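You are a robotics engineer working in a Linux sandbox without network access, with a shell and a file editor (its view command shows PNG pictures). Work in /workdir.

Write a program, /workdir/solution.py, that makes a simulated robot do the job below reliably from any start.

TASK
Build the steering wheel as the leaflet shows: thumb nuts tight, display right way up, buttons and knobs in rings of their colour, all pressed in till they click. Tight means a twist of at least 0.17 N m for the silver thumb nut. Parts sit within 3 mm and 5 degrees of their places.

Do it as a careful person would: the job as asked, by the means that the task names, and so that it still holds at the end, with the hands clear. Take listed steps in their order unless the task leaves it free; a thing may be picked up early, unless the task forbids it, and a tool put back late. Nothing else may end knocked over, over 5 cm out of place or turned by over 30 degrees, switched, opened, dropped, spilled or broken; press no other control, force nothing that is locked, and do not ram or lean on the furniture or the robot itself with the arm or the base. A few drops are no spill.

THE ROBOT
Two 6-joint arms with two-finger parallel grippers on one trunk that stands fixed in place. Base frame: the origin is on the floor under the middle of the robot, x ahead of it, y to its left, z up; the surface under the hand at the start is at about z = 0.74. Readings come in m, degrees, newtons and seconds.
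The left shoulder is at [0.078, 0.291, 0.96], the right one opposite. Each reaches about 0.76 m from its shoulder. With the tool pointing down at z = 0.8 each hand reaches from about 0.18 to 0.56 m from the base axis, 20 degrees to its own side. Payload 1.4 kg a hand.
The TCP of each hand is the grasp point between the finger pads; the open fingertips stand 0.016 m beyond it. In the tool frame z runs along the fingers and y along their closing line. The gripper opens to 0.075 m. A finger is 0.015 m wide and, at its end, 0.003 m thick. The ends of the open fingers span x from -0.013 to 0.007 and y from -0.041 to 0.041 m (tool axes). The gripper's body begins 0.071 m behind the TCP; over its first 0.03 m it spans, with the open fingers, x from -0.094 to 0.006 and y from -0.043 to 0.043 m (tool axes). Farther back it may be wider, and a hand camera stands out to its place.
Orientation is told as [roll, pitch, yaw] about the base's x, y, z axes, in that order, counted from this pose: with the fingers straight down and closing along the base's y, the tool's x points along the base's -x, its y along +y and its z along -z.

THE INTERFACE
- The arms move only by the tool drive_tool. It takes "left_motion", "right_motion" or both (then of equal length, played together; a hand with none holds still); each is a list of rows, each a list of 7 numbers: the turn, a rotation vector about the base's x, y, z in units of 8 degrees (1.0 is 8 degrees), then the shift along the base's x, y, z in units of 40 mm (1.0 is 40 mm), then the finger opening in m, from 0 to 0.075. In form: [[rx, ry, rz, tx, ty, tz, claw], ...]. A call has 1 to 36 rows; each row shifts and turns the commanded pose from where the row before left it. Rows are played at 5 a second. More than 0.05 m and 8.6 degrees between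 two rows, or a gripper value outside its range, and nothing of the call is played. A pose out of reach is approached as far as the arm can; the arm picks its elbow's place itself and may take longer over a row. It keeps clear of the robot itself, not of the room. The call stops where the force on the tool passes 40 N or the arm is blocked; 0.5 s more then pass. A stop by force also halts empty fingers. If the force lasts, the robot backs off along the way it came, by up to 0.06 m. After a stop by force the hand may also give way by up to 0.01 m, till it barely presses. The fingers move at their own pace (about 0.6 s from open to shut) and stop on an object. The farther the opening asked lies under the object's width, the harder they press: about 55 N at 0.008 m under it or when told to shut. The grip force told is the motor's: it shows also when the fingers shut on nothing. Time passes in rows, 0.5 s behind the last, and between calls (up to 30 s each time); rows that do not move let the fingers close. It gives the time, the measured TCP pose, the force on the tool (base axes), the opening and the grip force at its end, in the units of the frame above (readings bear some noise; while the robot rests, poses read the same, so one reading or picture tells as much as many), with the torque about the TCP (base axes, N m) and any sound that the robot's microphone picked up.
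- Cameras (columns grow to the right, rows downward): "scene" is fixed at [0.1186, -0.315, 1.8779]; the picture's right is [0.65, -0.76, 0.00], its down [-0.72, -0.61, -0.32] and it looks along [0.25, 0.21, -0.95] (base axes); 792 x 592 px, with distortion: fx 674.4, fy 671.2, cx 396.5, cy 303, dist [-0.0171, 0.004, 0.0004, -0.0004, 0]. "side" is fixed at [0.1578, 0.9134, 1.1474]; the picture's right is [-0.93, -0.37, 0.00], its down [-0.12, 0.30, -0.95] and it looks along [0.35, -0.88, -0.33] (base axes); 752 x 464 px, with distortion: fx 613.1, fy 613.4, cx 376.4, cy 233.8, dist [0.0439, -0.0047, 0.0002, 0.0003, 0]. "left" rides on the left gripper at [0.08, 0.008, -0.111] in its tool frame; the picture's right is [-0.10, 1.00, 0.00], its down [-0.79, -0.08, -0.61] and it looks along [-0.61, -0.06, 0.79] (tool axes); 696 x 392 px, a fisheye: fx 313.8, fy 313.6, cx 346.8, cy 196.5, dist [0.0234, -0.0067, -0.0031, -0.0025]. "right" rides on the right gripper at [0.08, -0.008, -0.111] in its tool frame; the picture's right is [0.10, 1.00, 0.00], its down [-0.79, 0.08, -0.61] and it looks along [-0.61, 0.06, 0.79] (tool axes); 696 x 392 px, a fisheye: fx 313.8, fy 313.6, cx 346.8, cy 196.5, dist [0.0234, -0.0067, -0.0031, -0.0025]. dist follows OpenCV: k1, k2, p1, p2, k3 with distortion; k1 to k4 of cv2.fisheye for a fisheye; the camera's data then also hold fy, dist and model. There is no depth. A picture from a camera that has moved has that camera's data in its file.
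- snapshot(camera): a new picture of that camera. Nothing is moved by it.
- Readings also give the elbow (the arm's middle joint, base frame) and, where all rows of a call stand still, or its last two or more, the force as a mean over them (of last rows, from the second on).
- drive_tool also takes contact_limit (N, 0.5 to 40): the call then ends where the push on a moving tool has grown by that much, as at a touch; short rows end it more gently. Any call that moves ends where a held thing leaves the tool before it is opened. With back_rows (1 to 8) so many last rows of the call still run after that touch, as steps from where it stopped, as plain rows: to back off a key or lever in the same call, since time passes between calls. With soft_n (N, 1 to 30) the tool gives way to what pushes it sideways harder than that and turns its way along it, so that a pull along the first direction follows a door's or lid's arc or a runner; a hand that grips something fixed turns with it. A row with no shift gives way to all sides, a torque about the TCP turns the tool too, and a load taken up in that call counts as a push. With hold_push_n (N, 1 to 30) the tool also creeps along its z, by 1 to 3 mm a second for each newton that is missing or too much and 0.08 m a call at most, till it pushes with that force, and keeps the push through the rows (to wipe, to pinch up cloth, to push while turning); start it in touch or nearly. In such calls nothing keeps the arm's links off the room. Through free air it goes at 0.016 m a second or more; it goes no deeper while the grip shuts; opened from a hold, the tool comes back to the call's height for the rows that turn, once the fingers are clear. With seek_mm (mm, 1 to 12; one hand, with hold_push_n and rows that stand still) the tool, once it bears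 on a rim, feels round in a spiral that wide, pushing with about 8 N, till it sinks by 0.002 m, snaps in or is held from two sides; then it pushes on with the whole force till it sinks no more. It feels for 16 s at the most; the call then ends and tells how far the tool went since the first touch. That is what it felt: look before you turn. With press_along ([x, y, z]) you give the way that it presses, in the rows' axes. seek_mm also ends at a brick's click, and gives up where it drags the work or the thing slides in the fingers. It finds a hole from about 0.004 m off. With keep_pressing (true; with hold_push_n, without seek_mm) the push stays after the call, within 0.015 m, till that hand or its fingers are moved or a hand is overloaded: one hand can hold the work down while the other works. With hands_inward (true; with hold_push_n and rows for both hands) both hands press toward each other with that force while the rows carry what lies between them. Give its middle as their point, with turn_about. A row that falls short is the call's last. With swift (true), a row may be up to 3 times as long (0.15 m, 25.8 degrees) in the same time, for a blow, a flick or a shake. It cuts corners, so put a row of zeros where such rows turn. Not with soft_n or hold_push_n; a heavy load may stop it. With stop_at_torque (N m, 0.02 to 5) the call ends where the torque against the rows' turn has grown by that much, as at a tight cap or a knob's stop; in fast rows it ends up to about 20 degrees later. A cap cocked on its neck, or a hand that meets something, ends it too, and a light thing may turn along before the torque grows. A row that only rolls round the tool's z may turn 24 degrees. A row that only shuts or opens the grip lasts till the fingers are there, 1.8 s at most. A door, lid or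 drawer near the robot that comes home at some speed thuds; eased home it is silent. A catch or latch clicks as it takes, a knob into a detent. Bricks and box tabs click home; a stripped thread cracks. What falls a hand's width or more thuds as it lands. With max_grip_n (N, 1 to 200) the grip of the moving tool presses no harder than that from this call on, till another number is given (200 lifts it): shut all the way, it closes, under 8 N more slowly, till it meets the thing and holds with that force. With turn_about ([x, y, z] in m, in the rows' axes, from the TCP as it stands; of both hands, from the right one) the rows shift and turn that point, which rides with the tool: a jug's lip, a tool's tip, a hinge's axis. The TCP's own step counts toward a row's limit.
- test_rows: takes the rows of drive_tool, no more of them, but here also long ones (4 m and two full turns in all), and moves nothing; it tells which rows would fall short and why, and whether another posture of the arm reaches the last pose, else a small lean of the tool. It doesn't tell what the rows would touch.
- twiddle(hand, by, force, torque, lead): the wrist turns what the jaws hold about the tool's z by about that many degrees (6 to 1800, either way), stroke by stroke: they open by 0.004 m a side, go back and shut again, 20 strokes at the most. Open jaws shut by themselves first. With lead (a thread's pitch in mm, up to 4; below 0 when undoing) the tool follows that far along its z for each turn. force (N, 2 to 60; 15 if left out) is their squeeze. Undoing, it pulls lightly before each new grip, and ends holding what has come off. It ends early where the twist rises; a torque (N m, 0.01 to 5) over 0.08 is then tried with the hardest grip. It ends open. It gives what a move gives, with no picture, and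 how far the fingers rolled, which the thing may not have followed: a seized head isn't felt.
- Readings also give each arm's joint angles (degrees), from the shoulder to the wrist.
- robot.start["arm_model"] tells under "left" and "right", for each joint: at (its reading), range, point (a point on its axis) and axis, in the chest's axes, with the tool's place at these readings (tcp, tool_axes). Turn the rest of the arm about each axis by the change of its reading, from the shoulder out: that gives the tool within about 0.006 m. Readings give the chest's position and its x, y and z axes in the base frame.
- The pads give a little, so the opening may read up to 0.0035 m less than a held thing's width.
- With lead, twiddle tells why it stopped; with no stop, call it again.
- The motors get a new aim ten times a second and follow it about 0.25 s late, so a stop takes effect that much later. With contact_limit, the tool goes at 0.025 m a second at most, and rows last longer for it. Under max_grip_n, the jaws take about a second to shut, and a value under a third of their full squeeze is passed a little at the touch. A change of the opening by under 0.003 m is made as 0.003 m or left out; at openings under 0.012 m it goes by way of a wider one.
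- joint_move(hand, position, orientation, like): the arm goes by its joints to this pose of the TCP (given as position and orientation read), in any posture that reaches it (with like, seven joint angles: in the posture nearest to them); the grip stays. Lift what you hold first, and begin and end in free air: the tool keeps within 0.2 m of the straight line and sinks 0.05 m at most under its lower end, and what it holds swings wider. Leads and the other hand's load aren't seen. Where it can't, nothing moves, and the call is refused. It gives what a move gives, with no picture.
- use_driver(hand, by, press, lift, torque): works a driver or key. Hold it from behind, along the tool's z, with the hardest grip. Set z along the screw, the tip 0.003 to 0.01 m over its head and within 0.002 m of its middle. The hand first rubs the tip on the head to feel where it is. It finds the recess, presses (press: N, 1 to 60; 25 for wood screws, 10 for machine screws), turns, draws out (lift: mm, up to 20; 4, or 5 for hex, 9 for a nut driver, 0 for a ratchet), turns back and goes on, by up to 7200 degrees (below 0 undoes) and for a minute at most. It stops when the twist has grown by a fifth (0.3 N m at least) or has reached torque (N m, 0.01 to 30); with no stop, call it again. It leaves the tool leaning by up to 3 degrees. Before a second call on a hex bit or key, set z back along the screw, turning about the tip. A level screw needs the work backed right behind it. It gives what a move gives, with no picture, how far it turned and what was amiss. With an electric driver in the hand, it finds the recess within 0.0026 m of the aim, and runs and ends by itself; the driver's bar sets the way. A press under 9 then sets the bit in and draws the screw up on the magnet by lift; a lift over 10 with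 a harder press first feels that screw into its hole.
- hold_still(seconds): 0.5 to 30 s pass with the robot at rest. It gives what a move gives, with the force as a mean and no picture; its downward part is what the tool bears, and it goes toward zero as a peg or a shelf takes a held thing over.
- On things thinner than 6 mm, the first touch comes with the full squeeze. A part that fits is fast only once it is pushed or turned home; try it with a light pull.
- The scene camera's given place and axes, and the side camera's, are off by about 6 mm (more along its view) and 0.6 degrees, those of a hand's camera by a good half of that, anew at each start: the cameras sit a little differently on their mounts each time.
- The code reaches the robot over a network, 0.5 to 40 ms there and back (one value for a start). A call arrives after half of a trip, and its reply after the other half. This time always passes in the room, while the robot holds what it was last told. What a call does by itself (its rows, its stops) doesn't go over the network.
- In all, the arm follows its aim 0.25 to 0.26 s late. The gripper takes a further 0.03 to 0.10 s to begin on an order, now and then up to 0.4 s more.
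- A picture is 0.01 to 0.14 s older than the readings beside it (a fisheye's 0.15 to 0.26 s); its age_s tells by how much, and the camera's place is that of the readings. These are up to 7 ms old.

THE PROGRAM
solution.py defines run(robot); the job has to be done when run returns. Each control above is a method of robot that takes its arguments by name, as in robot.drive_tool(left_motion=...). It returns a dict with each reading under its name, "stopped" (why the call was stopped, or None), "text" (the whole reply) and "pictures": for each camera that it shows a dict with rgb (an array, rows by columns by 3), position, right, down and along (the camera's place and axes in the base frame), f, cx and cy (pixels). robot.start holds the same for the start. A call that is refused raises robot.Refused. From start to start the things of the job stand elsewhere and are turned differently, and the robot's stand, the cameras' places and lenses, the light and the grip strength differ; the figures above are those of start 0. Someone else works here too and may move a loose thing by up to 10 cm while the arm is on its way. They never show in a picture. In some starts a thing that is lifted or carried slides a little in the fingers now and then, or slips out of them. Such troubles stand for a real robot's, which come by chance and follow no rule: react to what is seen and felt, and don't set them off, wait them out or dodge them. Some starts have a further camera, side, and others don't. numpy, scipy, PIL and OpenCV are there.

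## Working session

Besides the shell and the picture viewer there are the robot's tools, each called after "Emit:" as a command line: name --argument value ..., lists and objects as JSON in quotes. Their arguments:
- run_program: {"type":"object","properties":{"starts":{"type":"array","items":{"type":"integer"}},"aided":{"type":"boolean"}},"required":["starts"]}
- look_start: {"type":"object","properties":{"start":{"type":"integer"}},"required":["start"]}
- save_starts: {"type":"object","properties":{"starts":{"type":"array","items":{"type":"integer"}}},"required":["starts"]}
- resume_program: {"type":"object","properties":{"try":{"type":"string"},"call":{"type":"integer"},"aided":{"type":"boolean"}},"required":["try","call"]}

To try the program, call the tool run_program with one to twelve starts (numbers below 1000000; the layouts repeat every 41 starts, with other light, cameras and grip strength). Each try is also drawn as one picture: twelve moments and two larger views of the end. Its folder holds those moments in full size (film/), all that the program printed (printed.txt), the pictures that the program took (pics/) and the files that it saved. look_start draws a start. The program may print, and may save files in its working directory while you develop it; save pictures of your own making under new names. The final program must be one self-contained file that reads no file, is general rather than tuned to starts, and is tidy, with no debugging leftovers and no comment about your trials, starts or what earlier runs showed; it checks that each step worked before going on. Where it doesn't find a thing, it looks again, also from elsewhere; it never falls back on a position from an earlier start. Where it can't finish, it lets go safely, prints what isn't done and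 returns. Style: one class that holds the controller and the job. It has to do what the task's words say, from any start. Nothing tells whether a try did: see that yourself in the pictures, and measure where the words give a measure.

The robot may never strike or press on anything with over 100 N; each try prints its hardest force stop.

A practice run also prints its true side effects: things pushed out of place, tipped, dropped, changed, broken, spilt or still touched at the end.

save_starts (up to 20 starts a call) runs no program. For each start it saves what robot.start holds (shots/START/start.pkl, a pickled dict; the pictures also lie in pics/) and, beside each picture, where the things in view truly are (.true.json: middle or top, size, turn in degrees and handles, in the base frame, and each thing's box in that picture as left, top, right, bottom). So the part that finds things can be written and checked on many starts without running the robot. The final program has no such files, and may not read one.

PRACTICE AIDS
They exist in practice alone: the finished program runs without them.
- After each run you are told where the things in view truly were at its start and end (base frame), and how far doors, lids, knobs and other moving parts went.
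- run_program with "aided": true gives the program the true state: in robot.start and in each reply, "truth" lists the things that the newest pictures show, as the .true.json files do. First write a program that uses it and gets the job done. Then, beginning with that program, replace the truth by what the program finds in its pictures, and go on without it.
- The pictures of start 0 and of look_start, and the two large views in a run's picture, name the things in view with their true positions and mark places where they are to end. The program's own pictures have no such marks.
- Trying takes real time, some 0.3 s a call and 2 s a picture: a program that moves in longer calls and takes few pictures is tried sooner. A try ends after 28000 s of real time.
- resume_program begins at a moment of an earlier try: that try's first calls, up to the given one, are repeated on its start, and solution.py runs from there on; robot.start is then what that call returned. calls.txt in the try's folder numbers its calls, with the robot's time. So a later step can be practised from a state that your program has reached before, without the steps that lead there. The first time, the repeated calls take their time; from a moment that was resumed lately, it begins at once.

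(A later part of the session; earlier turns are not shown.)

```bash
cd /workdir; wc -l src/p*.py; cat src/p9_steps.py
```

```text
    82 src/p1_geom.py
    87 src/p2_prims.py
   179 src/p3_vision.py
   176 src/p4_arm.py
   398 src/p5_parts.py
   215 src/p6_find.py
   450 src/p7_core.py
   331 src/p8_job.py
   476 src/p9_steps.py
  2394 total

    # ------------------------------------------------------------ taking and laying down

    def locate(self, part, aside):
        """Looks closely at a part with the hand that is to take it, and gives the plan for that."""
        if part["name"] not in self.known:
            twins = [item for item in self.parts if item["kind"] == part["kind"] in ("nut", "grip") and item["name"] not in self.seated]
            self.lost |= {item["name"] for item in twins}
            self.search(twins or [part])
        if part["name"] not in self.known:
            raise Trouble(f"the {part['name']} is nowhere to be seen")
        way, looked = self.plan(part, aside), []
        hand = way["hand"] if way else min(HANDS, key=lambda hand: np.linalg.norm(self.centre(part) - shoulder_of(hand)))
        while hand not in looked:
            looked.append(hand)
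            self.take_turn(hand)
            self.inspect(hand, part)
            way = self.plan(part, aside, hand)
            hand = way["hand"] if way else hand
        self.take_turn(hand)
        return way

    def approach(self, hand, name, hold, opening):
        """Brings the tool to just over a pose on a thing, looking at that thing on the way down."""
        def above(height):
            T = self.resting(self.things[name]) @ hold
            return pose(height * way_out(T)) @ T

        self.grasp(hand, opening)
        self.travel(hand, above(0.045))
        for height in (0.022, 0.011):
            if not self.see(hand, name) and not self.is_blind(hand, above(0.0)):
                raise Trouble(f"the {name} does not show under the fingers")
            self.sink(hand, above(height), 0.15)
        return above

    def hover(self, hand, T, point):
        """Creeps up to a true pose until this point on the tool is over its place, and gives the step that is left there."""
        for _ in range(4):
            self.sink(hand, T, 0.05)
            miss = step_between(self.tool(hand) @ pose(point), T @ pose(point))
            if np.linalg.norm(miss[:2]) < 1 * MM:
                break
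        return miss

    def draw_out(self, hand, part):
        """Moves a part that has just been taken out from under the work or the robot's shelf."""
        T = self.where(part["name"])
        higher = [name for name in self.seated if self.where(name)[2, 3] > T[2, 3] + 5 * MM]
        boxes = self.obstacles(self.known - set(higher))[len(self.blocks):] + ROBOT_BOXES
        angles, lengths = combinations(range(0, 360, 30), np.arange(0, 0.06, 0.005))
        moves = pose(spin("z", angles)[:, :3, 0] * lengths[:, None])
        gaps = clearance(moves @ T, corners_of(part["shape"]), boxes, 0.012)
        best = np.argmax(gaps - lengths / 10)
        if lengths[best] > 0:
            self.rise(hand, 0.009, 0.2)
            self.glide(hand, moves[best] @ self.tool(hand), 0.2)

    def pick(self, part, way):
        """Takes a part in the planned way, lifts it and sees how it sits in the fingers."""
        name, hand, hold = part["name"], way["hand"], self.resting(part) @ way["poses"]
        opening = float(opening_for(hold, way["widths"]))
        self.failed_holds[name].append((hand, hold))
        above = self.approach(hand, name, way["poses"], opening)
        self.sink(hand, above(0.0))
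        if self.tool(hand)[2, 3] > above(0.007)[2, 3]:
            raise Trouble(f"the fingers met something beside the {name}")
        source, width = self.resting(part), self.grasp(hand, 0.0)
        in_hand = inverse(self.tool(hand)) @ source
        least = 2 * part["core"][2] if is_long(part) else part["holds"]["widths"].min()
        if not 0.8 * least - 1 * MM < width < 1.1 * way["widths"] + 3 * MM:
            self.grasp(hand, opening)
            if width < 3 * MM:
                self.false_places.append(self.centre(part))
            raise Trouble(f"the fingers did not shut on the {name}")
        self.believe(name, in_hand, spread_of(1.5, 1.5, 1.5, 2, 3, 2), hand)
        self.overturned -= {name} - self.misfits
        self.misfits.discard(name)
        self.held = {"hand": hand, "part": part, "width": width, "source": source, "taken at": self.tool(hand), "square": False}
        if source[2, 3] > TABLE + 0.018 and source[2, 2] > 0.995 and "blocks" in part:
            self.blocks.append(box_around(carry(source, at_height(part["blocks"], 0) * MM), heading(source[:3, 0])))
        self.draw_out(hand, part)
        self.rise(hand, 0.035, 0.3)
        self.held["width"] = self.reading[hand + "_grip_width"]
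        view, square = self.snap(hand), squared(part, in_hand, self.held["width"])
        if square is not None:
            to_beat = -1.0 if alike(part, in_hand, square) else self.measure(view, name)["merit"] - 0.1
            self.believe(name, square, spread_of(1.5, 1.0, 1.5, 1.5, 3, 1.5), hand)
            self.held["square"] = self.measure(view, name)["merit"] > to_beat
        if not self.held["square"]:
            self.believe(name, in_hand, spread_of(1.5, 1.5, 1.5, 3, 3, 3), hand)
        seen = self.observe(view, name, SLIDE if self.held["square"] else spread_of(3, 3, 3, 12, 12, 12))
        if not seen or name in self.lost and source[2, 3] > TABLE + 0.015 and self.measure(view, name)["merit"] < 0.75:
            self.held["square"] = False
        self.failed_holds[name].pop()
        self.clicked.discard(name)

    def drag(self, part):
        """Draws a part that no hand can take into easier reach, with the shut fingers on its top."""
        name, T = part["name"], self.resting(part)
        hand, start, move, end = self.plan_drag(part)
        self.take_turn(hand)
        above = self.approach(hand, name, inverse(T) @ start, 0.0)
        self.hover(hand, shift(z=5 * MM) @ above(0.0), PAD)
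        self.touch_down(hand, 0.005)
        self.glide(hand, pose(1.15 * move) @ self.tool(hand), 0.1, 1.0, hold_push_n=5, press_along=[0, 0, -1])
        self.withdraw(hand)
        self.believe(name, end, spread_of(20, 20, 3, 5, 5, 20))

    def load_at(self, T, height=0.0):
        """The tool's pose that puts the held part this high over the pose T."""
        return shift(z=height) @ T @ inverse(self.value[self.held["part"]["name"]])

    def let_go(self, T):
        """The held part is at T from now on."""
        self.believe(self.held["part"]["name"], T, spread_of(3, 3, 3, 3, 3, 5), anchor=self.held["hand"] + " fingers")
        self.held = None

    def release(self, T):
        hand, width = self.held["hand"], self.held["width"]
        self.let_go(T)
        self.grasp(hand, width + 0.011)
        self.withdraw(hand)

    def lay_down(self, place):
        """Sets the held part down at this pose, by feel."""
        hand, name = self.held["hand"], self.held["part"]["name"]
        self.tried_places[name].append(place)
        self.travel(hand, self.load_at(place, 0.03))
        self.observe(self.snap(hand), name, SLIDE)
        self.sink(hand, self.load_at(place, 0.012))
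        self.touch_down(hand, 0.012)
        if self.where(name)[2, 3] > place[2, 3] + 0.01:
            self.blocks.append(box_around(carry(place, corners_of(self.things[name]["shape"]))))
            raise Trouble(f"something is in the way under the {name}")
        self.release(place)

    # ------------------------------------------------------------ seating

    def see_base(self, view):
        return self.observe(view, self.base(), spread_of(0.6, 0.6, 0.3, 0.2, 0.2, 0.5))

    def look_at_work(self, hand):
        """Measures the held part and the work in one view, and tells whether the work showed."""
        view, name = self.snap(hand), self.held["part"]["name"]
        self.loosen(name, spread_of(0.2, 0.1, 0.2, 0.2, 0.4, 0.2))
        self.observe(view, name, SLIDE)
        return self.see_base(view)

    def height_over_seat(self):
        """How high the held part is over its seat, as read and as seen; the arm may be bent by a load, so nothing is learnt."""
        hand, part = self.held["hand"], self.held["part"]
        value, spread = dict(self.value), self.spread.copy()
        read = step_between(self.seat_of(part), self.where(part["name"]))
        self.loosen(hand + " play", np.eye(6) * PLAY ** 2)
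        self.look_at_work(hand)
        seen = step_between(self.seat_of(part), self.where(part["name"]))
        self.value, self.spread = value, spread
        return (read[2] + seen[2]) / 2 if np.linalg.norm(seen[:2]) < 8 * MM else np.inf

    def insert(self):
        """Brings the held part over its seat, lets it find its way in, and tries to press it home."""
        hand, part = self.held["hand"], self.held["part"]
        name, depth, plate = part["name"], part["depth"], part["kind"] == "plate"
        proud = 0.0 if plate else max(part["proud"], overhang(self.load_way())[0])
        twist = spin("z", part["turns"][self.seating_costs(hand, part, self.load_way(), self.obstacles()).argmin()])

        def above(height):
            """A leaning tool slides forward when it touches, so it aims a little short."""
            T = self.load_at(self.seat_of(part) @ twist, depth + height)
            return shift(*-4 * MM * T[:2, 2] * np.linalg.norm(T[:2, 2])) @ T

        def is_in(share):
            return name in self.clicked or self.height_over_seat() < proud + share * (depth - proud)

        def goes_in(share):
            if not is_in(share):
                return False
            if part["kind"] not in CLICKING or name in self.clicked:
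                return True
            self.press(hand, name, 30)
            return is_in(0.35)

        top = max(0.04, self.seat_of(part)[2, 3] + 0.085 - (above(0.0) @ self.value[hand + " camera"])[2, 3])
        self.travel(hand, above(top))
        self.brought.add(name)
        for width in (5, 7, 9, 9):
            seen = self.look_at_work(hand)
            if self.seating_costs(hand, part, self.load_way(), self.obstacles(), -0.4).min() == np.inf:
                raise Trouble(f"the {name} has turned in the fingers")
            for height in (top / 2, 0.009):
                self.sink(hand, above(height), 0.15)
                seen |= self.look_at_work(hand)
            if not seen:
                self.distrust(hand)
                raise Trouble(f"the seat of the {name} does not show")
            aside = shift(*self.random.normal(0, 1.3 * MM, 2) * (plate and width > 5))
            miss = self.hover(hand, aside @ above(0.004), self.value[name][:3, 3])
            if np.linalg.norm(miss[:2]) < 4 * MM and np.linalg.norm(miss[3:]) < math.radians(9):
                self.touch_down(hand, depth - proud + 0.004)
                if goes_in(0.35):
                    return
                self.push(hand, 8, 2, seek_mm=width)
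                if goes_in(0.4 if plate else 0.55):
                    return
                self.push(hand, 2)
            self.rise(hand, max(above(0.7 * top)[2, 3] - self.tool(hand)[2, 3], 0.005), 0.15)
        raise Trouble(f"the {name} does not go in")

    def seat(self):
        """Seats the held part and lets it go; one that is still to be pressed has to show at its seat from two sides."""
        hand, part = self.held["hand"], self.held["part"]
        self.insert()
        self.push(hand, 2)
        self.release(self.where(part["name"]))
        self.confirm(hand, part, 1 + (part["kind"] in CLICKING and part["name"] not in self.clicked))

    def seen_at_seat(self, hand, part):
        """How far a part is seen from its seat, in the room's axes; None where it does not show there."""
        view = self.snap(hand)
        self.see_base(view)
        view["camera"], seat = self.where(hand + " camera"), self.seat_of(part)
        screens, doubt = self.screens(view, part["name"]), spread_of(0.6, 0.6, 4, 1.5, 1.5, 1)
        fits = [fit_shape(view, part["shape"], seat, doubt, screens, 6, shift(z=z) @ seat) for z in np.arange(0, 0.013, 0.003)]
        fits = [fit for fit in fits if fit["share"] > part["shows"] and fit["count"] > 15 and fit["pose"][2, 3] > seat[2, 3] - 4.5 * MM]
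        return step_between(seat, max(fits, key=lambda fit: fit["share"])["pose"]) if fits else None

    def confirm(self, hand, part, views=1):
        """Counts a part as seated if so many views show it down at its seat, from where the hand is or from elsewhere.
        Gives its height there."""
        name = part["name"]
        self.seated.pop(name, None)
        self.known.add(name)
        self.believe(name, self.seat_of(part), spread_of(0.5, 0.5, 0.3, 0.15, 0.15, 1), anchor=self.base())
        for yaw in (None, 50, -50):
            if yaw is not None:
                self.look_at(hand, self.seat_of(part)[:3, 3], yaw, 20, 0.17 + np.linalg.norm(corners_of(part["shape"]), axis=1).max())
            off = self.seen_at_seat(hand, part)
            views -= off is not None and off[2] < part["proud"] + 3 * MM
            if not views:
                self.seated[name] = off[2]
                return off[2]
        self.false_places.append(self.centre(part))
        raise Trouble(f"the {name} does not sit at its seat")

    def reject(self, part):
        """A part sits wrongly at its seat, and has to come off again."""
        del self.seated[part["name"]]
        self.misfits.add(part["name"])

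    def press_home(self, part):
        """Presses on a seated part with the shut fingers until it clicks, and gives the hand that did.
        Leaning fingers slide forward as they press, so they begin short of its middle."""
        _, half_width, height = corners_of(part["shape"]).max(0)
        point = self.seat_of(part)[:3, 3] + height * UP
        leans = touching(tool_pose((0, 0, 0), *combinations(ANY_TURN, range(-12, 51, 6))))
        ahead = leans[:, :3, 2] * (1, 1, 0)
        leans = pose(-0.9 * half_width * ahead * np.linalg.norm(ahead, axis=1, keepdims=True)) @ leans
        way = {"poses": leans, "widths": np.zeros(len(leans))}
        costs = {hand: self.costs(hand, pose([point + 4 * MM * UP]), way, self.obstacles(), 0.0)[0] + 3 * leans[:, 2, 2]
                 + 0.2 * (hand in self.parked) for hand in HANDS}
        hand = min(HANDS, key=lambda hand: costs[hand].min())
        if costs[hand].min() == np.inf:
            raise Trouble(f"no hand can press the {part['name']}")
        on_base = inverse(self.where(self.base())) @ pose(point) @ leans[costs[hand].argmin()]
        self.take_turn(hand)
        self.approach(hand, self.base(), on_base, 0.0)
        self.touch_down(hand, 0.011)
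        if part["name"] not in self.clicked:
            self.press(hand, part["name"], 54)
        self.rise(hand, 0.045)
        return hand

    # ------------------------------------------------------------ tightening

    def plan_strokes(self, part):
        """The hand, its hold on a nut that is on its stud, and the yaw about which it can turn that nut and by how much."""
        boxes, options = self.obstacles([part["name"]]), []
        for hand, hold in itertools.product(HANDS, holds([((0, 0), 0, 22, 0)], [5.5], range(2, 57, 4))["poses"]):
            place = pose(self.seat_of(part)[:3, 3])
            yaws = heading(place[:3, 3] - shoulder_of(hand)) + np.arange(-115, 116, 5)
            free = self.ease(hand, place @ spin("z", yaws) @ hold, 0.036, boxes) > 0.4
            for good, run in itertools.groupby(zip(yaws, free), lambda pair: pair[1]):
                span = [yaw for yaw, _ in run]
                merit = min(span[-1] - span[0], 180) + 200 * -hold[2, 2] - 30 * (hand in self.parked)
                if good and span[-1] - span[0] >= 20:
                    options.append((merit, hand, hold, np.mean(span), min(span[-1] - span[0], 180) / 2))
        if not options:
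            raise Trouble(f"no hand can turn the {part['name']}")
        return max(options, key=lambda option: option[0])[1:]

    def tighten(self, part):
        """Runs a nut down stroke by stroke, and tightens it until it holds well over the twist that is asked."""
        name, to_go = part["name"], self.seated[part["name"]] / MM * 360
        if to_go < 2 * 360 and name not in self.efforts:
            self.reject(part)
            self.overturned.add(name)
            raise Trouble(f"the {name} went on upside down")
        hand, hold, middle, most = self.plan_strokes(part)
        rate = 14 * min(1.0, 0.1 / (0.06 + 0.22 * np.linalg.norm(hold[:2, 2])))
        squeeze, yaw, turned, tight = 0.018, middle, 0.0, False

        def at(angle):
            return pose(self.seat_of(part)[:3, 3]) @ spin("z", angle) @ hold

        def swing(start, end, opening, wait, pace=rate, trust=0.0, **options):
            """Turns the hand about the nut. Open fingers go a little higher, clear of the clamp plate; shut ones bear down on a nut that has not caught."""
            self.opening[hand] = opening
            shares = np.r_[np.zeros(wait), eased(abs(end - start) / pace), [1.0, 1.0] * (trust > 0)]
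            lifts = np.where(np.arange(len(shares)) < len(shares) - 2, 4 * MM * (trust > 0), 0.0)
            lifts -= 3 * MM * np.minimum(2 * shares, 1.0) * (opening < 0.03 and turned < 200)
            path = [self.told_for(hand, shift(z=lift) @ at(start + share * (end - start))) for share, lift in zip(shares, lifts)]
            self.drive(hand, path, trust, swift=True, **options)
            return (start + end) / 2 + wrap(heading(self.tool(hand)[:3, 1]) - heading(at((start + end) / 2)[:3, 1]))

        def twists(opening, enough=np.inf):
            """The greatest twist at the wrist after any of some short steps."""
            steps, found = middle + np.linspace(1, -1, 5) * min(20, most), []
            swing(yaw, steps[0], 0.036, 2, trust=0.4)
            for start, end in zip(steps, steps[1:]):
                reached = swing(start, end, opening, 3 * (not found), 5)
                found.append(self.reading[hand + "_torque"][2])
                if found[-1] > enough or (enough < np.inf and not holds_the_nut()):
                    break
            return reached, max(found)

        def holds_the_nut():
            return self.reading[hand + "_grip_width"] > 0.0193 and self.reading[hand + "_gripper_force"] > 5

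        self.take_turn(hand)
        self.approach(hand, self.base(), inverse(self.where(self.base())) @ at(yaw), 0.036)
        self.sink(hand, at(yaw))
        yaw, idle = twists(0.036)
        near_end = name in self.efforts
        self.efforts.append(name)
        while turned < to_go + 4.5 * 360:
            if near_end:
                yaw, twist = twists(squeeze - 3.5 * MM, idle + 0.3)
                tight = twist > idle + 0.3 and holds_the_nut()
                if tight or not holds_the_nut():
                    break
            half = most if turned > 80 else min(most, 25)
            swing(yaw, middle + half, 0.036, 2, trust=0.4)
            yaw = swing(middle + half, middle - half, squeeze, 2, stop_at_torque=0.24)
            turned += max(middle + half - yaw, 20)
            if self.reading[hand + "_grip_width"] < squeeze + 0.5 * MM and not holds_the_nut():
                break
            squeeze += np.clip((self.reading[hand + "_gripper_force"] - 24) * 0.07 * MM, -0.5 * MM, 0.5 * MM)
            near_end = self.reading["stopped"] or self.reading[hand + "_torque"][2] > idle + 0.2 or turned > min(to_go, 6.3 * 360)
        self.grasp(hand, 0.036)
        self.rise(hand, 0.04)
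        if self.confirm(hand, part) > 3 * MM or not tight:
            raise Trouble(f"the {name} is not tight")

    # ------------------------------------------------------------ the job

    def recover(self):
        """Gets the hands clear, and lays down what they hold: at a free place, or else where it was taken."""
        for hand in HANDS:
            if hand not in self.parked:
                self.withdraw(hand)
        if self.held:
            try:
                place = self.plan_load(True)
            except Trouble:
                place = self.held["source"]
                if self.costs(self.held["hand"], place[None], self.load_way(), [], 0.0, -0.3).min() == np.inf:
                    place = self.held["taken at"] @ self.value[self.held["part"]["name"]]
            self.lay_down(place)

    def set_down(self):
        """Sets the held part down on whatever is under it."""
        for _ in range(2):
            self.touch_down(self.held["hand"], 0.08)
        self.release(self.where(self.held["part"]["name"]))

    def attempt(self, action, *arguments):
        """Tells whether an action went without trouble."""
        try:
            action(*arguments)
        except (Trouble, self.robot.Refused) as trouble:
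            print(f"Trouble: {trouble}.")
            return False
        return True

    def advance(self, part, aside):
        """Moves a part on by one step: within reach, to a better place, or to its seat and fast."""
        name = part["name"]
        if name not in self.seated:
            aside = aside or name in self.misfits
            way = self.locate(part, aside)
            if np.linalg.norm(self.where(name)[:3, 3] - self.seat_of(part)[:3, 3]) < part["proud"] + 3 * MM and not aside:
                self.confirm(min(HANDS, key=lambda hand: hand in self.parked), part)
            elif way is None:
                return self.drag(part)
            else:
                self.pick(part, way)
                place = self.plan_load(aside)
                if place is not None:
                    return self.lay_down(place)
                self.seat()
        if part["kind"] == "nut":
            self.tighten(part)
        elif part["kind"] in CLICKING and name not in self.clicked:
            self.confirm(self.press_home(part), part)
            self.efforts.append(name)
            if name not in self.clicked:
                if self.efforts.count(name) % 3 == 0:
                    self.reject(part)
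                raise Trouble(f"the {name} did not click")
        self.done.append(name)

    def work_on(self, part, aside=False):
        """Advances a part and tells whether that went well; if not, gets ready for another try."""
        went_well = self.attempt(self.advance, part, aside)
        if not went_well and not any(self.attempt(self.recover) for _ in range(3)) and self.held:
            self.set_down()
        return went_well

    def survey(self):
        self.search(self.fixtures + self.parts)
        if "jig" not in self.known:
            raise Trouble("the jig is nowhere to be seen")
        corners = np.concatenate([carry(self.where(name), corners_of(self.things[name]["shape"])) for name in self.known])
        among = np.zeros(self.bare.shape, np.uint8)
        cv2.fillConvexPoly(among, cv2.convexHull(((corners - GRID[0, 0])[:, :2] / GRID_STEP).astype(np.int32)), 1)
        self.bare &= among > 0

    def fit(self, parts):
        """Fits the parts of one step, in any order; one that gives trouble waits for the others."""
        waiting = [part for part in parts if part["name"] not in self.done]
        while waiting:
            part = waiting.pop(0)
            name, went_well = part["name"], self.work_on(part)
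            self.patience[name] -= 1 if went_well else 2
            if name not in self.done and self.patience[name] > 0:
                waiting.insert(0 if went_well else len(waiting), part)
            elif name not in self.done and part["kind"] == "plate":
                raise Trouble(f"the {name} could not be fitted")
            elif name not in self.done and name not in self.seated:
                self.known.discard(name)

    def check_over(self):
        """Looks at the pressed parts once more; one that has come loose or is not at its seat is not done."""
        for part in self.parts:
            if part["kind"] in CLICKING and part["name"] in self.done:
                hand = min(HANDS, key=lambda hand: hand in self.parked)
                if not (part["name"] in self.clicked and self.attempt(self.confirm, hand, part)):
                    self.done.remove(part["name"])

    def build(self):
        self.survey()
        for part in self.parts:
            for _ in range(4):
                if part["name"] not in self.known or "blocks" in part or not self.is_hemmed_in(part):
                    break
                self.work_on(part, aside=True)
        for _, step in itertools.groupby(self.parts, lambda part: part["name"] if part["kind"] == "plate" else part["kind"]):
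            self.fit(step)
        self.check_over()
        self.patience = {name: max(left, 6) for name, left in self.patience.items()}
        self.fit(self.parts)

    def run(self):
        self.attempt(self.build)
        if self.held:
            self.attempt(self.set_down)
        for hand in HANDS:
            if not self.attempt(self.park, hand):
                self.attempt(self.rise, hand, 0.1)
        missing = [part["name"] for part in self.parts if part["name"] not in self.done]
        print("Not done: " + ", ".join(missing) + "." if missing else "The steering wheel is built.")


def run(robot):
    WheelBuilder(robot).run()
```

```bash
cd /workdir; cat src/p7_core.py
```

```text
# ---------------------------------------------------------------- the controller and the job

PLAY, PLAY_MEMORY, BACKLASH = math.radians(0.35), math.radians(60), math.radians(0.12)
DETOUR = 0.7
TOUR = ((-51, 0.27, -40), (-45, 0.36, 0), (-35, 0.58, 0), (0, 0.55, 0), (30, 0.4, 0), (-8, 0.38, 0), (10, 0.19, 70))  # angle, reach, yaw
OFFSETS, STAND = np.diag(np.radians([0.5, 0.5, 0.5, 4, 1.7, 2]) ** 2), spread_of(2.5, 2.5, 2.5, 0, 0, 0)
FIT_NOISE = spread_of(0.25, 0.25, 0.25, 0.12, 0.12, 0.12)
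SLIDE = spread_of(4, 0.7, 4, 2, 9, 3)


def lever(point, origin):
    """Turns a step about origin into the same step about point."""
    matrix = np.eye(6)
    matrix[:3, 3:] = np.cross(np.eye(3), point - origin).T
    return matrix


def upright(T):
    U, _, V = np.linalg.svd(T[:3, :3])
    return pose(T[:3, 3], U @ V)


def eased(length):
    """The shares of a way of this length after each row; no row goes farther than 1, and the first and last go less."""
    count = 1
    while True:
        speeds = np.minimum(np.minimum(np.arange(1, count + 1) / 2.0, np.arange(count, 0, -1) / 4.0), 1.0)
        if speeds.sum() >= length:
            return np.cumsum(speeds) / speeds.sum()
        count += 1


def row_length(step):
    return max(np.linalg.norm(step[:3]) / 0.04, math.degrees(np.linalg.norm(step[3:])) / 8, 1e-6)


class Trouble(Exception):
    """A step did not come off."""


class WheelBuilder:
    """Keeps one Kalman filter over the arms' errors, the cameras' mounts and the things' poses, and does the job."""

    def __init__(self, robot):
        self.robot, self.reading = robot, robot.start
        self.fixtures, self.parts = make_fixtures(), make_parts()
        self.things = {item["name"]: item for item in self.fixtures + self.parts}
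        self.known, self.seated, self.done, self.efforts, self.blocks = set(), {}, [], [], []
        self.parked, self.calibrated, self.brought, self.clicked, self.overturned, self.misfits, self.lost = (set() for _ in range(7))
        self.bare = np.zeros(GRID.shape[:2], bool)
        self.failed_holds, self.tried_places = ({name: [] for name in self.things} for _ in range(2))
        self.false_places, self.patience = [], {part["name"]: 20 for part in self.parts}
        self.held, self.random = None, np.random.default_rng(0)
        self.opening = {hand: min(max(self.reading[hand + "_grip_width"], 0.0), WIDE_OPEN) for hand in HANDS}
        self.value, self.carrier, self.slot, self.spread = {}, {}, {}, np.zeros((0, 0))
        self.told_mount, self.angles, self.aim = {}, {}, {}
        for hand in HANDS:
            told = told_tool(self.reading, hand)
            self.angles[hand], self.aim[hand] = arm_angles(hand, told), told
            self.told_mount[hand] = inverse(told) @ upright(told_camera(self.reading["pictures"][hand]))
            self.believe(hand + " offset", np.radians([0, 0, 0.6, 0, 0, 0]), OFFSETS)
            self.believe(hand + " stand", np.r_[-1.5 * MM * UP, 0, 0, 0], STAND)
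            self.believe(hand + " play", np.zeros(6), np.eye(6) * PLAY ** 2)
            self.believe(hand + " camera", self.told_mount[hand], spread_of(3.5, 2.5, 4, 0.3, 0.3, 0.3), hand)
            self.believe(hand + " fingers", np.eye(4), spread_of(0.1, 0.1, 0.1, 0.05, 0.05, 0.05), hand)

    # ------------------------------------------------------------ what is believed

    def believe(self, name, value, spread, carrier=None, anchor=None):
        """Starts afresh on six unknowns: joint errors, or a pose in the room or in the carrier's tool frame.
        A pose with an anchor is known against that one."""
        if name not in self.slot:
            self.slot[name] = slice(len(self.spread), len(self.spread) + 6)
            self.spread = np.pad(self.spread, (0, 6))
        rows = self.sensitivity(anchor, value[:3, 3]) if anchor else np.zeros((6, len(self.spread)))
        slot, shared = self.slot[name], rows @ self.spread
        self.spread[slot, :], self.spread[:, slot] = shared, shared.T
        self.spread[slot, slot] = shared @ rows.T + spread
        self.value[name], self.carrier[name] = value, carrier

    def loosen(self, name, spread):
        self.spread[self.slot[name], self.slot[name]] += spread

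    def joint_error(self, hand):
        return self.value[hand + " offset"] + self.value[hand + " play"]

    def stand(self, hand):
        """How far an arm is shifted: its joints' offsets turn the tool, but leave it in place amid its reach."""
        read, true = arm_pose(hand, MIDDLE_ANGLES + np.outer((0, 1), self.value[hand + " offset"]))[0][:, :3, 3]
        return self.value[hand + " stand"][:3] + read - true

    def true_arm(self, hand, angles):
        return arm_pose(hand, angles + self.joint_error(hand), self.stand(hand))

    def read_angles(self, hand, poses):
        """What the joints read when the tool truly is at these poses."""
        return arm_angles(hand, poses, self.stand(hand)) - self.joint_error(hand)

    def tool(self, hand):
        return self.true_arm(hand, self.angles[hand])[0]

    def base(self):
        """The thing that the seats are measured from."""
        return "wheel plate" if "wheel plate" in self.seated else "jig"

    def seat_of(self, part):
        return self.value[self.base()] @ inverse(self.things[self.base()].get("seat", np.eye(4))) @ part["seat"]

    def where(self, name):
        if name in self.seated:
            return self.seat_of(self.things[name])
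        carrier = self.carrier[name]
        return self.value[name] if carrier is None else self.tool(carrier) @ self.value[name]

    def resting(self, part):
        """Where a part is, also a loose nut that only looks the right way up; a round part that lies is taken to have its x downward."""
        T = self.where(part["name"]) @ (NUT_OVERTURNED if part["name"] in self.overturned - self.misfits else np.eye(4))
        return T @ spin("z", heading(-T[2, :2]) * lies(part, T))

    def centre(self, item):
        return carry(self.where(item["name"]), middle_of(item))

    def sensitivity(self, name, point):
        """How all the unknowns move a point that rides on this pose."""
        rows, carrier = np.zeros((6, len(self.spread))), self.carrier[name]
        frame = np.eye(3)
        if carrier is not None:
            tool, axes = self.true_arm(carrier, self.angles[carrier])
            middle, middle_axes = self.true_arm(carrier, MIDDLE_ANGLES)
            rows[:, self.slot[carrier + " offset"]] = rows[:, self.slot[carrier + " play"]] = joint_effects(axes, point)
            rows[:3, self.slot[carrier + " offset"]] -= joint_effects(middle_axes, middle[:3, 3])[:3]
            rows[:3, self.slot[carrier + " stand"]] = np.eye(3, 6)
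            frame = tool[:3, :3]
        rows[:, self.slot[name]] = lever(point, self.where(name)[:3, 3]) @ np.kron(np.eye(2), frame)
        return rows

    def take_reading(self, reply):
        self.reading, heard = reply, str(reply.get("heard"))
        for hand in HANDS:
            self.follow(hand, told_tool(reply, hand))
        if "pop" in heard:
            self.clicked -= self.under_the_fingers()
        elif "snap" in heard or "click" in heard:
            self.clicked |= self.under_the_fingers()

    def under_the_fingers(self):
        """The part that a sound came from: a snap is one going home, and a pop one coming loose again."""
        pads = np.array([carry(self.tool(hand), PAD) for hand in HANDS])
        gaps = {part["name"]: np.linalg.norm(carry(self.seat_of(part), corners_of(part["shape"]))[:, None] - pads, axis=2).min()
                for part in self.parts if part["kind"] in CLICKING and part["name"] in self.brought}
        return {name for name, gap in gaps.items() if gap == min(gaps.values()) < 0.04}

    def follow(self, hand, told):
        """The arm is now read at this pose; the farther it went, the less is known of the play in its joints."""
        angles = arm_angles(hand, told)
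        moved = np.maximum(abs(angles - self.angles[hand]) - math.radians(0.1), 0.0)
        kept, slot = math.exp(-np.linalg.norm(moved) / PLAY_MEMORY), self.slot[hand + " play"]
        self.value[hand + " play"] = self.value[hand + " play"] * kept
        self.spread[slot, :] *= kept
        self.spread[:, slot] *= kept
        self.loosen(hand + " play", np.diag((1 - kept ** 2) * PLAY ** 2 + np.minimum(moved, BACKLASH) ** 2))
        self.angles[hand] = angles

    # ------------------------------------------------------------ measuring in pictures

    def settle(self, seconds):
        self.take_reading(self.robot.hold_still(seconds=seconds))

    def snap(self, camera):
        if camera in HANDS and self.angles[camera][2] < math.radians(-35):
            self.settle(0.7)
        picture = self.robot.snapshot(camera=camera)["pictures"][camera]
        if camera in HANDS:
            self.follow(camera, upright(told_camera(picture)) @ inverse(self.told_mount[camera]))
        elif camera + " camera" not in self.value:
            self.believe(camera + " camera", upright(told_camera(picture)), spread_of(7, 7, 10, 0.6, 0.6, 0.6))
        return {**make_view(picture, self.where(camera + " camera"), self.own_solids(camera)), "name": camera}

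    def own_solids(self, camera):
        """The parts of the robot that may stand in a camera's way."""
        solids = list(SHELF)
        for hand in HANDS:
            tool, axes = self.true_arm(hand, self.angles[hand])
            solids += moved_shape(tool, gripper_solids(self.reading[hand + "_grip_width"]))
            if hand != camera:
                solids += link_solids(axes) + moved_shape(tool, [prism(rectangle(-94, 103, -45, 45), -190, -90)])
        return solids

    def things_screens(self, but=None):
        return [planes for name in sorted(self.known - {but}) for planes in screens_of(self.things[name]["shape"], self.where(name))]

    def screens(self, view, but=None):
        """The planes of the solids that may hide a thing from a view's camera."""
        own = [] if but == view["name"] + " fingers" else self.own_solids(view["name"])
        return [body["planes"] for body in own] + self.things_screens(but)

    def relation(self, view, name):
        """How the unknowns move a thing against a view's camera, and the covariance of that."""
        point = self.where(name)[:3, 3]
        rows = self.sensitivity(name, point) - self.sensitivity(view["name"] + " camera", point)
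        return rows, rows @ self.spread @ rows.T + spread_of(0.05, 0.05, 0.05, 0.02, 0.02, 0.02)

    def measure(self, view, name, shape=None, tries=0):
        """Fits a thing's edges to a view within what is known of it, beginning there and at so many random poses around."""
        T, view["camera"] = self.where(name), self.where(view["name"] + " camera")
        (rows, doubt), screens = self.relation(view, name), self.screens(view, name)
        distance = np.linalg.norm(T[:3, 3] - view["camera"][:3, 3])
        reach = int(np.clip(2.5 * math.sqrt(np.trace(doubt[:3, :3])) * view["picture"]["f"] / distance, 5, 26))
        starts = [nudge(T, step) for step in [np.zeros(6), *self.random.multivariate_normal(np.zeros(6), doubt, tries)]]
        fits = [fit_shape(view, shape or shape_at(self.things[name], T), T, doubt, screens, reach, start) for start in starts]
        most = max(fit["count"] for fit in fits)
        for fit in fits:
            step, whole = step_between(T, fit["pose"]), min(fit["count"] / (0.85 * most), 1.0) if fit["count"] >= 20 else 0.0
            fit.update(rows=rows, doubt=doubt, step=step, merit=fit["share"] * whole - 0.004 * step @ np.linalg.solve(doubt, step))
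        return max(fits, key=lambda fit: fit["merit"])

    def accept(self, fit):
        """Lets a fit correct all that is believed."""
        rows, doubt, information = fit["rows"], fit["doubt"], fit["information"]
        tempered = np.linalg.solve(np.eye(6) + information @ FIT_NOISE, information)
        surprise = np.linalg.solve(np.eye(6) + information @ FIT_NOISE, (inverse(doubt) + information) @ fit["step"])
        damping, gain = inverse(np.eye(6) + tempered @ doubt), self.spread @ rows.T
        change = gain @ damping @ surprise
        self.spread = self.spread - gain @ damping @ tempered @ gain.T
        self.spread = (self.spread + self.spread.T) / 2
        for name, slot in self.slot.items():
            value = self.value[name]
            self.value[name] = value + change[slot] if value.ndim == 1 else nudge(value, change[slot])

    def observe(self, view, name, slack=np.zeros((6, 6)), least=0.45, shape=None):
        """Measures a thing and, if enough of its edges are found, believes the result. It may have moved by the slack."""
        fit = self.measure(view, name, shape)
        if fit["merit"] < 0.85 and fit["count"]:
            self.loosen(name, slack)
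            wider = self.measure(view, name, shape, 12)
            small = name in self.things and is_round(self.things[name]) and self.carrier[name]
            if wider["merit"] > (max(fit["merit"] + 0.2, 0.82) if small else max(fit["merit"] + 0.08, least)):
                fit = wider
            else:
                self.loosen(name, -slack)
        if fit["merit"] > least:
            self.accept(fit)
        return fit["merit"] > least

    def see(self, hand, name):
        """Measures a thing with a hand's camera; if it does not show, once more when the arm has come to rest."""
        if self.observe(self.snap(hand), name):
            return True
        self.settle(1.0)
        self.loosen(hand + " play", np.eye(6) * PLAY ** 2)
        return self.observe(self.snap(hand), name, least=0.6)

    # ------------------------------------------------------------ finding things

    def tops(self, part):
        """The level tops that a part may lie on: those of loose plates only if it has gone astray."""
        names = [name for name in sorted(self.known - {part["name"]})
                 if name in self.seated or "seat" not in self.things[name] or part["name"] in self.lost]
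        return [(self.where(name), self.things[name]["top"]) for name in names if "top" in self.things[name] and self.where(name)[2, 2] > 0.99]

    def decoys(self, look):
        """Solids on which something else looks like this: the leaflet's pictures, and rings like a nut or an overturned button."""
        shapes = {"leaflet": self.things["leaflet"]["shape"], "wheel plate": RING_DISCS * look.get("like_a_ring", False)}
        return [planes for name in sorted(self.known & set(shapes)) for planes in screens_of(shapes[name], self.where(name))]

    def sockets(self, item):
        """Where a part may stand in holes: on a board, or at its seat once it has been brought there."""
        return [self.where(board["name"]) @ T for board in self.fixtures if board["name"] in self.known
                for kind, T in board.get("sockets", ()) if kind == item.get("kind")] + (
            [self.seat_of(item) @ shift(z=item["proud"] / 2)] if item["name"] in self.brought else [])

    def candidates(self, view, item, near=None):
        """The poses that a thing may have in a view, each with a score for its colours and its edges."""
        view["camera"] = self.where(view["name"] + " camera")
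        screens, found = self.screens(view, item["name"]), []
        tops = self.tops(item) if "seat" in item else ()
        for look, sockets in [(item, self.sockets(item))] + ([(item["second look"], ())] if "second look" in item else []):
            for option in sightings(view, look, tops, sockets, near, self.decoys(look)):
                rivals = sum(other["rest"] == option["rest"] and other["item"] is look for other in found)
                if (len(found) < 10 or rivals < 3) and not is_hidden(option, screens):
                    found.append(with_edges(option, screens, 10 if near else 6))
        found.sort(key=lambda option: -option["score"])
        if item["name"] in self.lost and not is_round(item) and found and found[0]["share"] < 0.75:
            starts = found[:4] + [{**found[0], "pose": self.where(item["name"])}] * bool(near)
            found += [with_edges(leaning(option, self.random), screens, 10 if near else 6) for option in starts]
        return found

    def discount(self, sighting):
        """Below 1 where things were seen before that were not there, or could not be taken."""
        holds = [hold[:3, 3] for _, hold in self.failed_holds[sighting["item"]["name"]]]
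        return np.prod([factor for places, factor in ((self.false_places, 0.7), (holds, 0.8))
                        for place in places if np.linalg.norm(centre_of(sighting) - place) < 0.035])

    def credit(self, sighting, overview):
        """A sighting's score, less if it is partly covered or not to be trusted, or if the view from above speaks against it."""
        view, item = sighting["view"], sighting["item"]
        shown = seen_at(view, view["open"], carry(sighting["pose"], item["halo"])).mean() if "core" in item else 1.0
        credit = sighting["score"] * (0.4 + 0.6 * shown) * self.discount(sighting)
        if item["name"] in self.lost and view is not overview:
            points, colour, _ = item["paint"][0]
            points, near = carry(sighting["pose"], points), cv2.dilate(colours_of(overview)[colour], np.ones((9, 9)))
            covered = np.any([hidden(overview["camera"][:3, 3], points, planes, 2 * MM) for planes in self.things_screens()], axis=0)
            credit *= 1 - 0.6 * (seen_at(overview, overview["open"] * (1 - near), points) * ~covered).mean()
        return credit

    def spot(self, view, overview, items, earlier):
        """Looks for these things in a view, the large ones first, and believes the best of these sightings and the earlier ones."""
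        self.known -= {item["name"] for item in items}
        chosen = {}
        for _, group in itertools.groupby(items, lambda item: (item.get("kind") is None, item.get("kind") == "plate")):
            options, taken = [], []
            for item in group:
                kept = [{**earlier[item["name"]], "pose": self.where(item["name"])}] if item["name"] in earlier else []
                if not kept or kept[0]["credit"] < item["clear"]:
                    options += [{**option, "credit": self.credit(option, overview)} for option in self.candidates(view, item) if option["score"] > 0.4]
                options += kept
            for option in sorted(options, key=lambda option: -option["credit"]):
                name, apart = option["item"]["name"], all(np.linalg.norm(centre_of(option) - place) > 0.028 for place in taken)
                if name not in chosen and apart and not is_hidden(option, self.things_screens()):
                    if option["view"] is view:
                        self.note(view, option)
                    self.known.add(name)
                    chosen[name] = option
                    taken.append(centre_of(option))
        return chosen

    def forget(self, part, place):
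        """The part is not at this place, where it was seen."""
        self.known.discard(part["name"])
        self.lost.add(part["name"])
        self.false_places.append(place)

    def note(self, view, sighting):
        name, leans = sighting["item"]["name"], sighting["rest"] == LEANING
        tilt = 9 if leans or lies(sighting["item"], sighting["pose"]) else 0.2
        if sighting["item"].get("kind") == "nut" and name in self.value and sighting["pose"][:3, 2] @ self.where(name)[:3, 2] < -0.7:
            self.overturned ^= {name}
        self.believe(name, sighting["pose"], spread_of(25, 25, 8 if leans else 0.4, tilt, tilt, 9))
        self.known.add(name)
        rows, doubt = self.relation(view, name)
        firm = sighting["information"] + inverse(spread_of(3, 3, 3, 30, 30, 30))
        self.accept({"rows": rows, "doubt": doubt, "information": firm, "step": np.zeros(6)})

    def look_at(self, hand, target, yaw=0.0, pitch=10.0, distance=0.2):
        """A view of a point from the hand's camera, taken as nearly from this way and distance as the arm can."""
        yaws, pitches, distances = combinations(range(-120, 121, 15), range(-20, 61, 10), distance * np.array([1, 1.2, 1.5, 2]))
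        leans = tool_pose((0, 0, 0), heading(target - shoulder_of(hand)) + yaws, pitches)
        cameras = leans @ self.value[hand + " camera"]
        poses = pose(target - unit(cameras[:, :3, 2] - 0.25 * cameras[:, :3, 1]) * distances[:, None] - cameras[:, :3, 3]) @ leans
        ease = self.ease(hand, shift(z=-0.02) @ poses, WIDE_OPEN, self.obstacles())
        eyes, solids = (poses @ self.value[hand + " camera"])[:, :3, 3], self.things_screens()
        covered = sum(hidden(target, eyes, planes, margin) for planes in solids for margin in (0.0, 0.02))
        covered += 3 * is_behind_shelf(eyes, target)
        cost = 3.0 * covered + ((yaws - yaw) / 40) ** 2 + ((pitches - pitch) / 35) ** 2 + ((distances - distance) / 0.08) ** 2
        cost += 100 * np.maximum(0.5 - ease, 0)
        self.opening[hand] = WIDE_OPEN
        if ease[cost.argmin()] > 0:
            self.travel(hand, poses[cost.argmin()])
        return self.snap(hand)

    def take_turn(self, hand):
        """Makes room for this hand and, the first time, learns its errors from several views of the work."""
        self.park(other(hand))
        if hand not in self.calibrated and "jig" in self.known:
            middle = (0, -0.025, 0.03) if self.base() == "jig" else (0, 0, 0.085)
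            for yaw, pitch, distance in ((0, 0, 0.3), (45, 20, 0.24), (80, -10, 0.28), (0, 35, 0.22), (-45, 20, 0.24), (-80, -10, 0.26)):
                view = self.look_at(hand, carry(self.where("jig"), middle), yaw, pitch, distance)
                self.observe(view, hand + " fingers", least=0.3, shape=finger_edges(self.reading[hand + "_grip_width"]))
                if self.observe(view, self.base()):
                    self.calibrated.add(hand)

    def distrust(self, hand):
        """Has this hand learn its errors anew."""
        self.calibrated.discard(hand)
        self.loosen(hand + " offset", 0.2 * OFFSETS)
        self.loosen(hand + " stand", STAND)

    def views_of_the_bench(self):
        """Views that show the whole bench between them: from above with the arms aside, then under the wheel and all round."""
        for hand in HANDS:
            self.park(hand)
        yield self.snap("scene")
        for hand, ahead in itertools.product(HANDS, (0.065, -0.02) * ("wheel plate" in self.seated)):
            self.take_turn(hand)
            yield self.look_at(hand, carry(self.where("jig"), (-0.1 * side_of(hand), ahead, 0)), -70 * side_of(hand), 25, 0.22)
        for hand, (angle, reach, yaw) in itertools.product(HANDS, TOUR):
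            self.take_turn(hand)
            target = shoulder_of(hand) * (1, 1, 0) + carry(spin("z", angle * side_of(hand)), (reach, 0, TABLE))
            yield self.look_at(hand, target, yaw * side_of(hand), 0, 0.33)
            if angle == 0:
                yield self.snap("scene")

    def search(self, items):
        """Looks all over the bench until each of these things has shown clearly."""
        self.known -= {item["name"] for item in items}
        best, overview = {}, None
        for view in self.views_of_the_bench():
            overview = view if view["name"] == "scene" else overview
            best = self.spot(view, overview, items, best)
            if view is overview:
                bench = (seen_at(view, colours_of(view)["bench"], GRID) > 0.5).astype(np.uint8)
                self.bare |= cv2.morphologyEx(bench, cv2.MORPH_CLOSE, np.ones((25, 25))) > 0
            if all(item["name"] in best and best[item["name"]]["credit"] >= item["clear"] for item in items):
                return

    def keep_track(self, view, item):
        """Measures a thing that parts stand in; a loose board that does not show where it was may have been moved."""
        if not self.observe(view, item["name"], least=0.6) and "sockets" in item:
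            T = self.where(item["name"])
            options = [option for option in self.candidates(view, item, (T[:3, 3], 0.1)) if option["pose"][:3, 0] @ T[:3, 0] > 0.5]
            best = max(options, key=lambda option: option["score"], default=None)
            if best and best["score"] > item["clear"] and best["share"] > 0.7:
                self.note(view, best)

    def inspect(self, hand, part):
        """Looks closely at a part until two views agree on it, and at what is around it."""
        name, target = part["name"], self.centre(part)
        distance = 0.19 + np.linalg.norm(corners_of(part["shape"]), axis=1).max()
        polls = [[{"pose": self.where(name), "score": 0.15}]]
        self.known.discard(name)

        def votes(option):
            return [max((other["score"] for other in poll if alike(part, other["pose"], option["pose"])), default=0.0) for poll in polls]

        for yaw in (40, -40, 0, 80):
            view = self.look_at(hand, target, yaw, 10, distance)
            for item in self.fixtures[1:3] + [self.things[self.base()]]:
                if item["name"] in self.known and np.linalg.norm(self.centre(item) - target) < 0.2:
                    self.keep_track(view, item)
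            polls.append([{**option, "score": option["score"] * self.discount(option)} for option in self.candidates(view, part, (target, 0.13))
                          if option["share"] >= 0.45 * (part["kind"] in CLICKING)])
            best = max(polls[-1], key=lambda option: sum(votes(option)) + option["score"] / 10, default={"score": 0.0})
            if best["score"] > 0.4:
                if not (name in self.known and alike(part, best["pose"], self.where(name)) and self.observe(view, name)):
                    self.note(view, best)
                target = self.centre(part)
                rival = max((sum(votes(option)) for option in polls[-1] if option["rest"] != best["rest"]
                             and not alike(part, option["pose"], best["pose"])), default=0.0)
                if sum(vote > 0.4 for vote in votes(best)) > 1 and (name not in self.lost or rival < sum(votes(best)) - 0.25):
                    break
        if name not in self.known:
            self.forget(part, target)
            raise Trouble(f"the {name} is not where it was")
        if (self.failed_holds[name] or name in self.lost) and not is_round(part):
            self.observe(view, name, spread_of(3, 3, 4, 12, 12, 5), least=0.7)
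        for item in self.parts:
            if item["name"] in self.known - {name, *self.seated} and np.linalg.norm(self.centre(item) - target) < 0.07:
                self.observe(view, item["name"], least=0.6)
```

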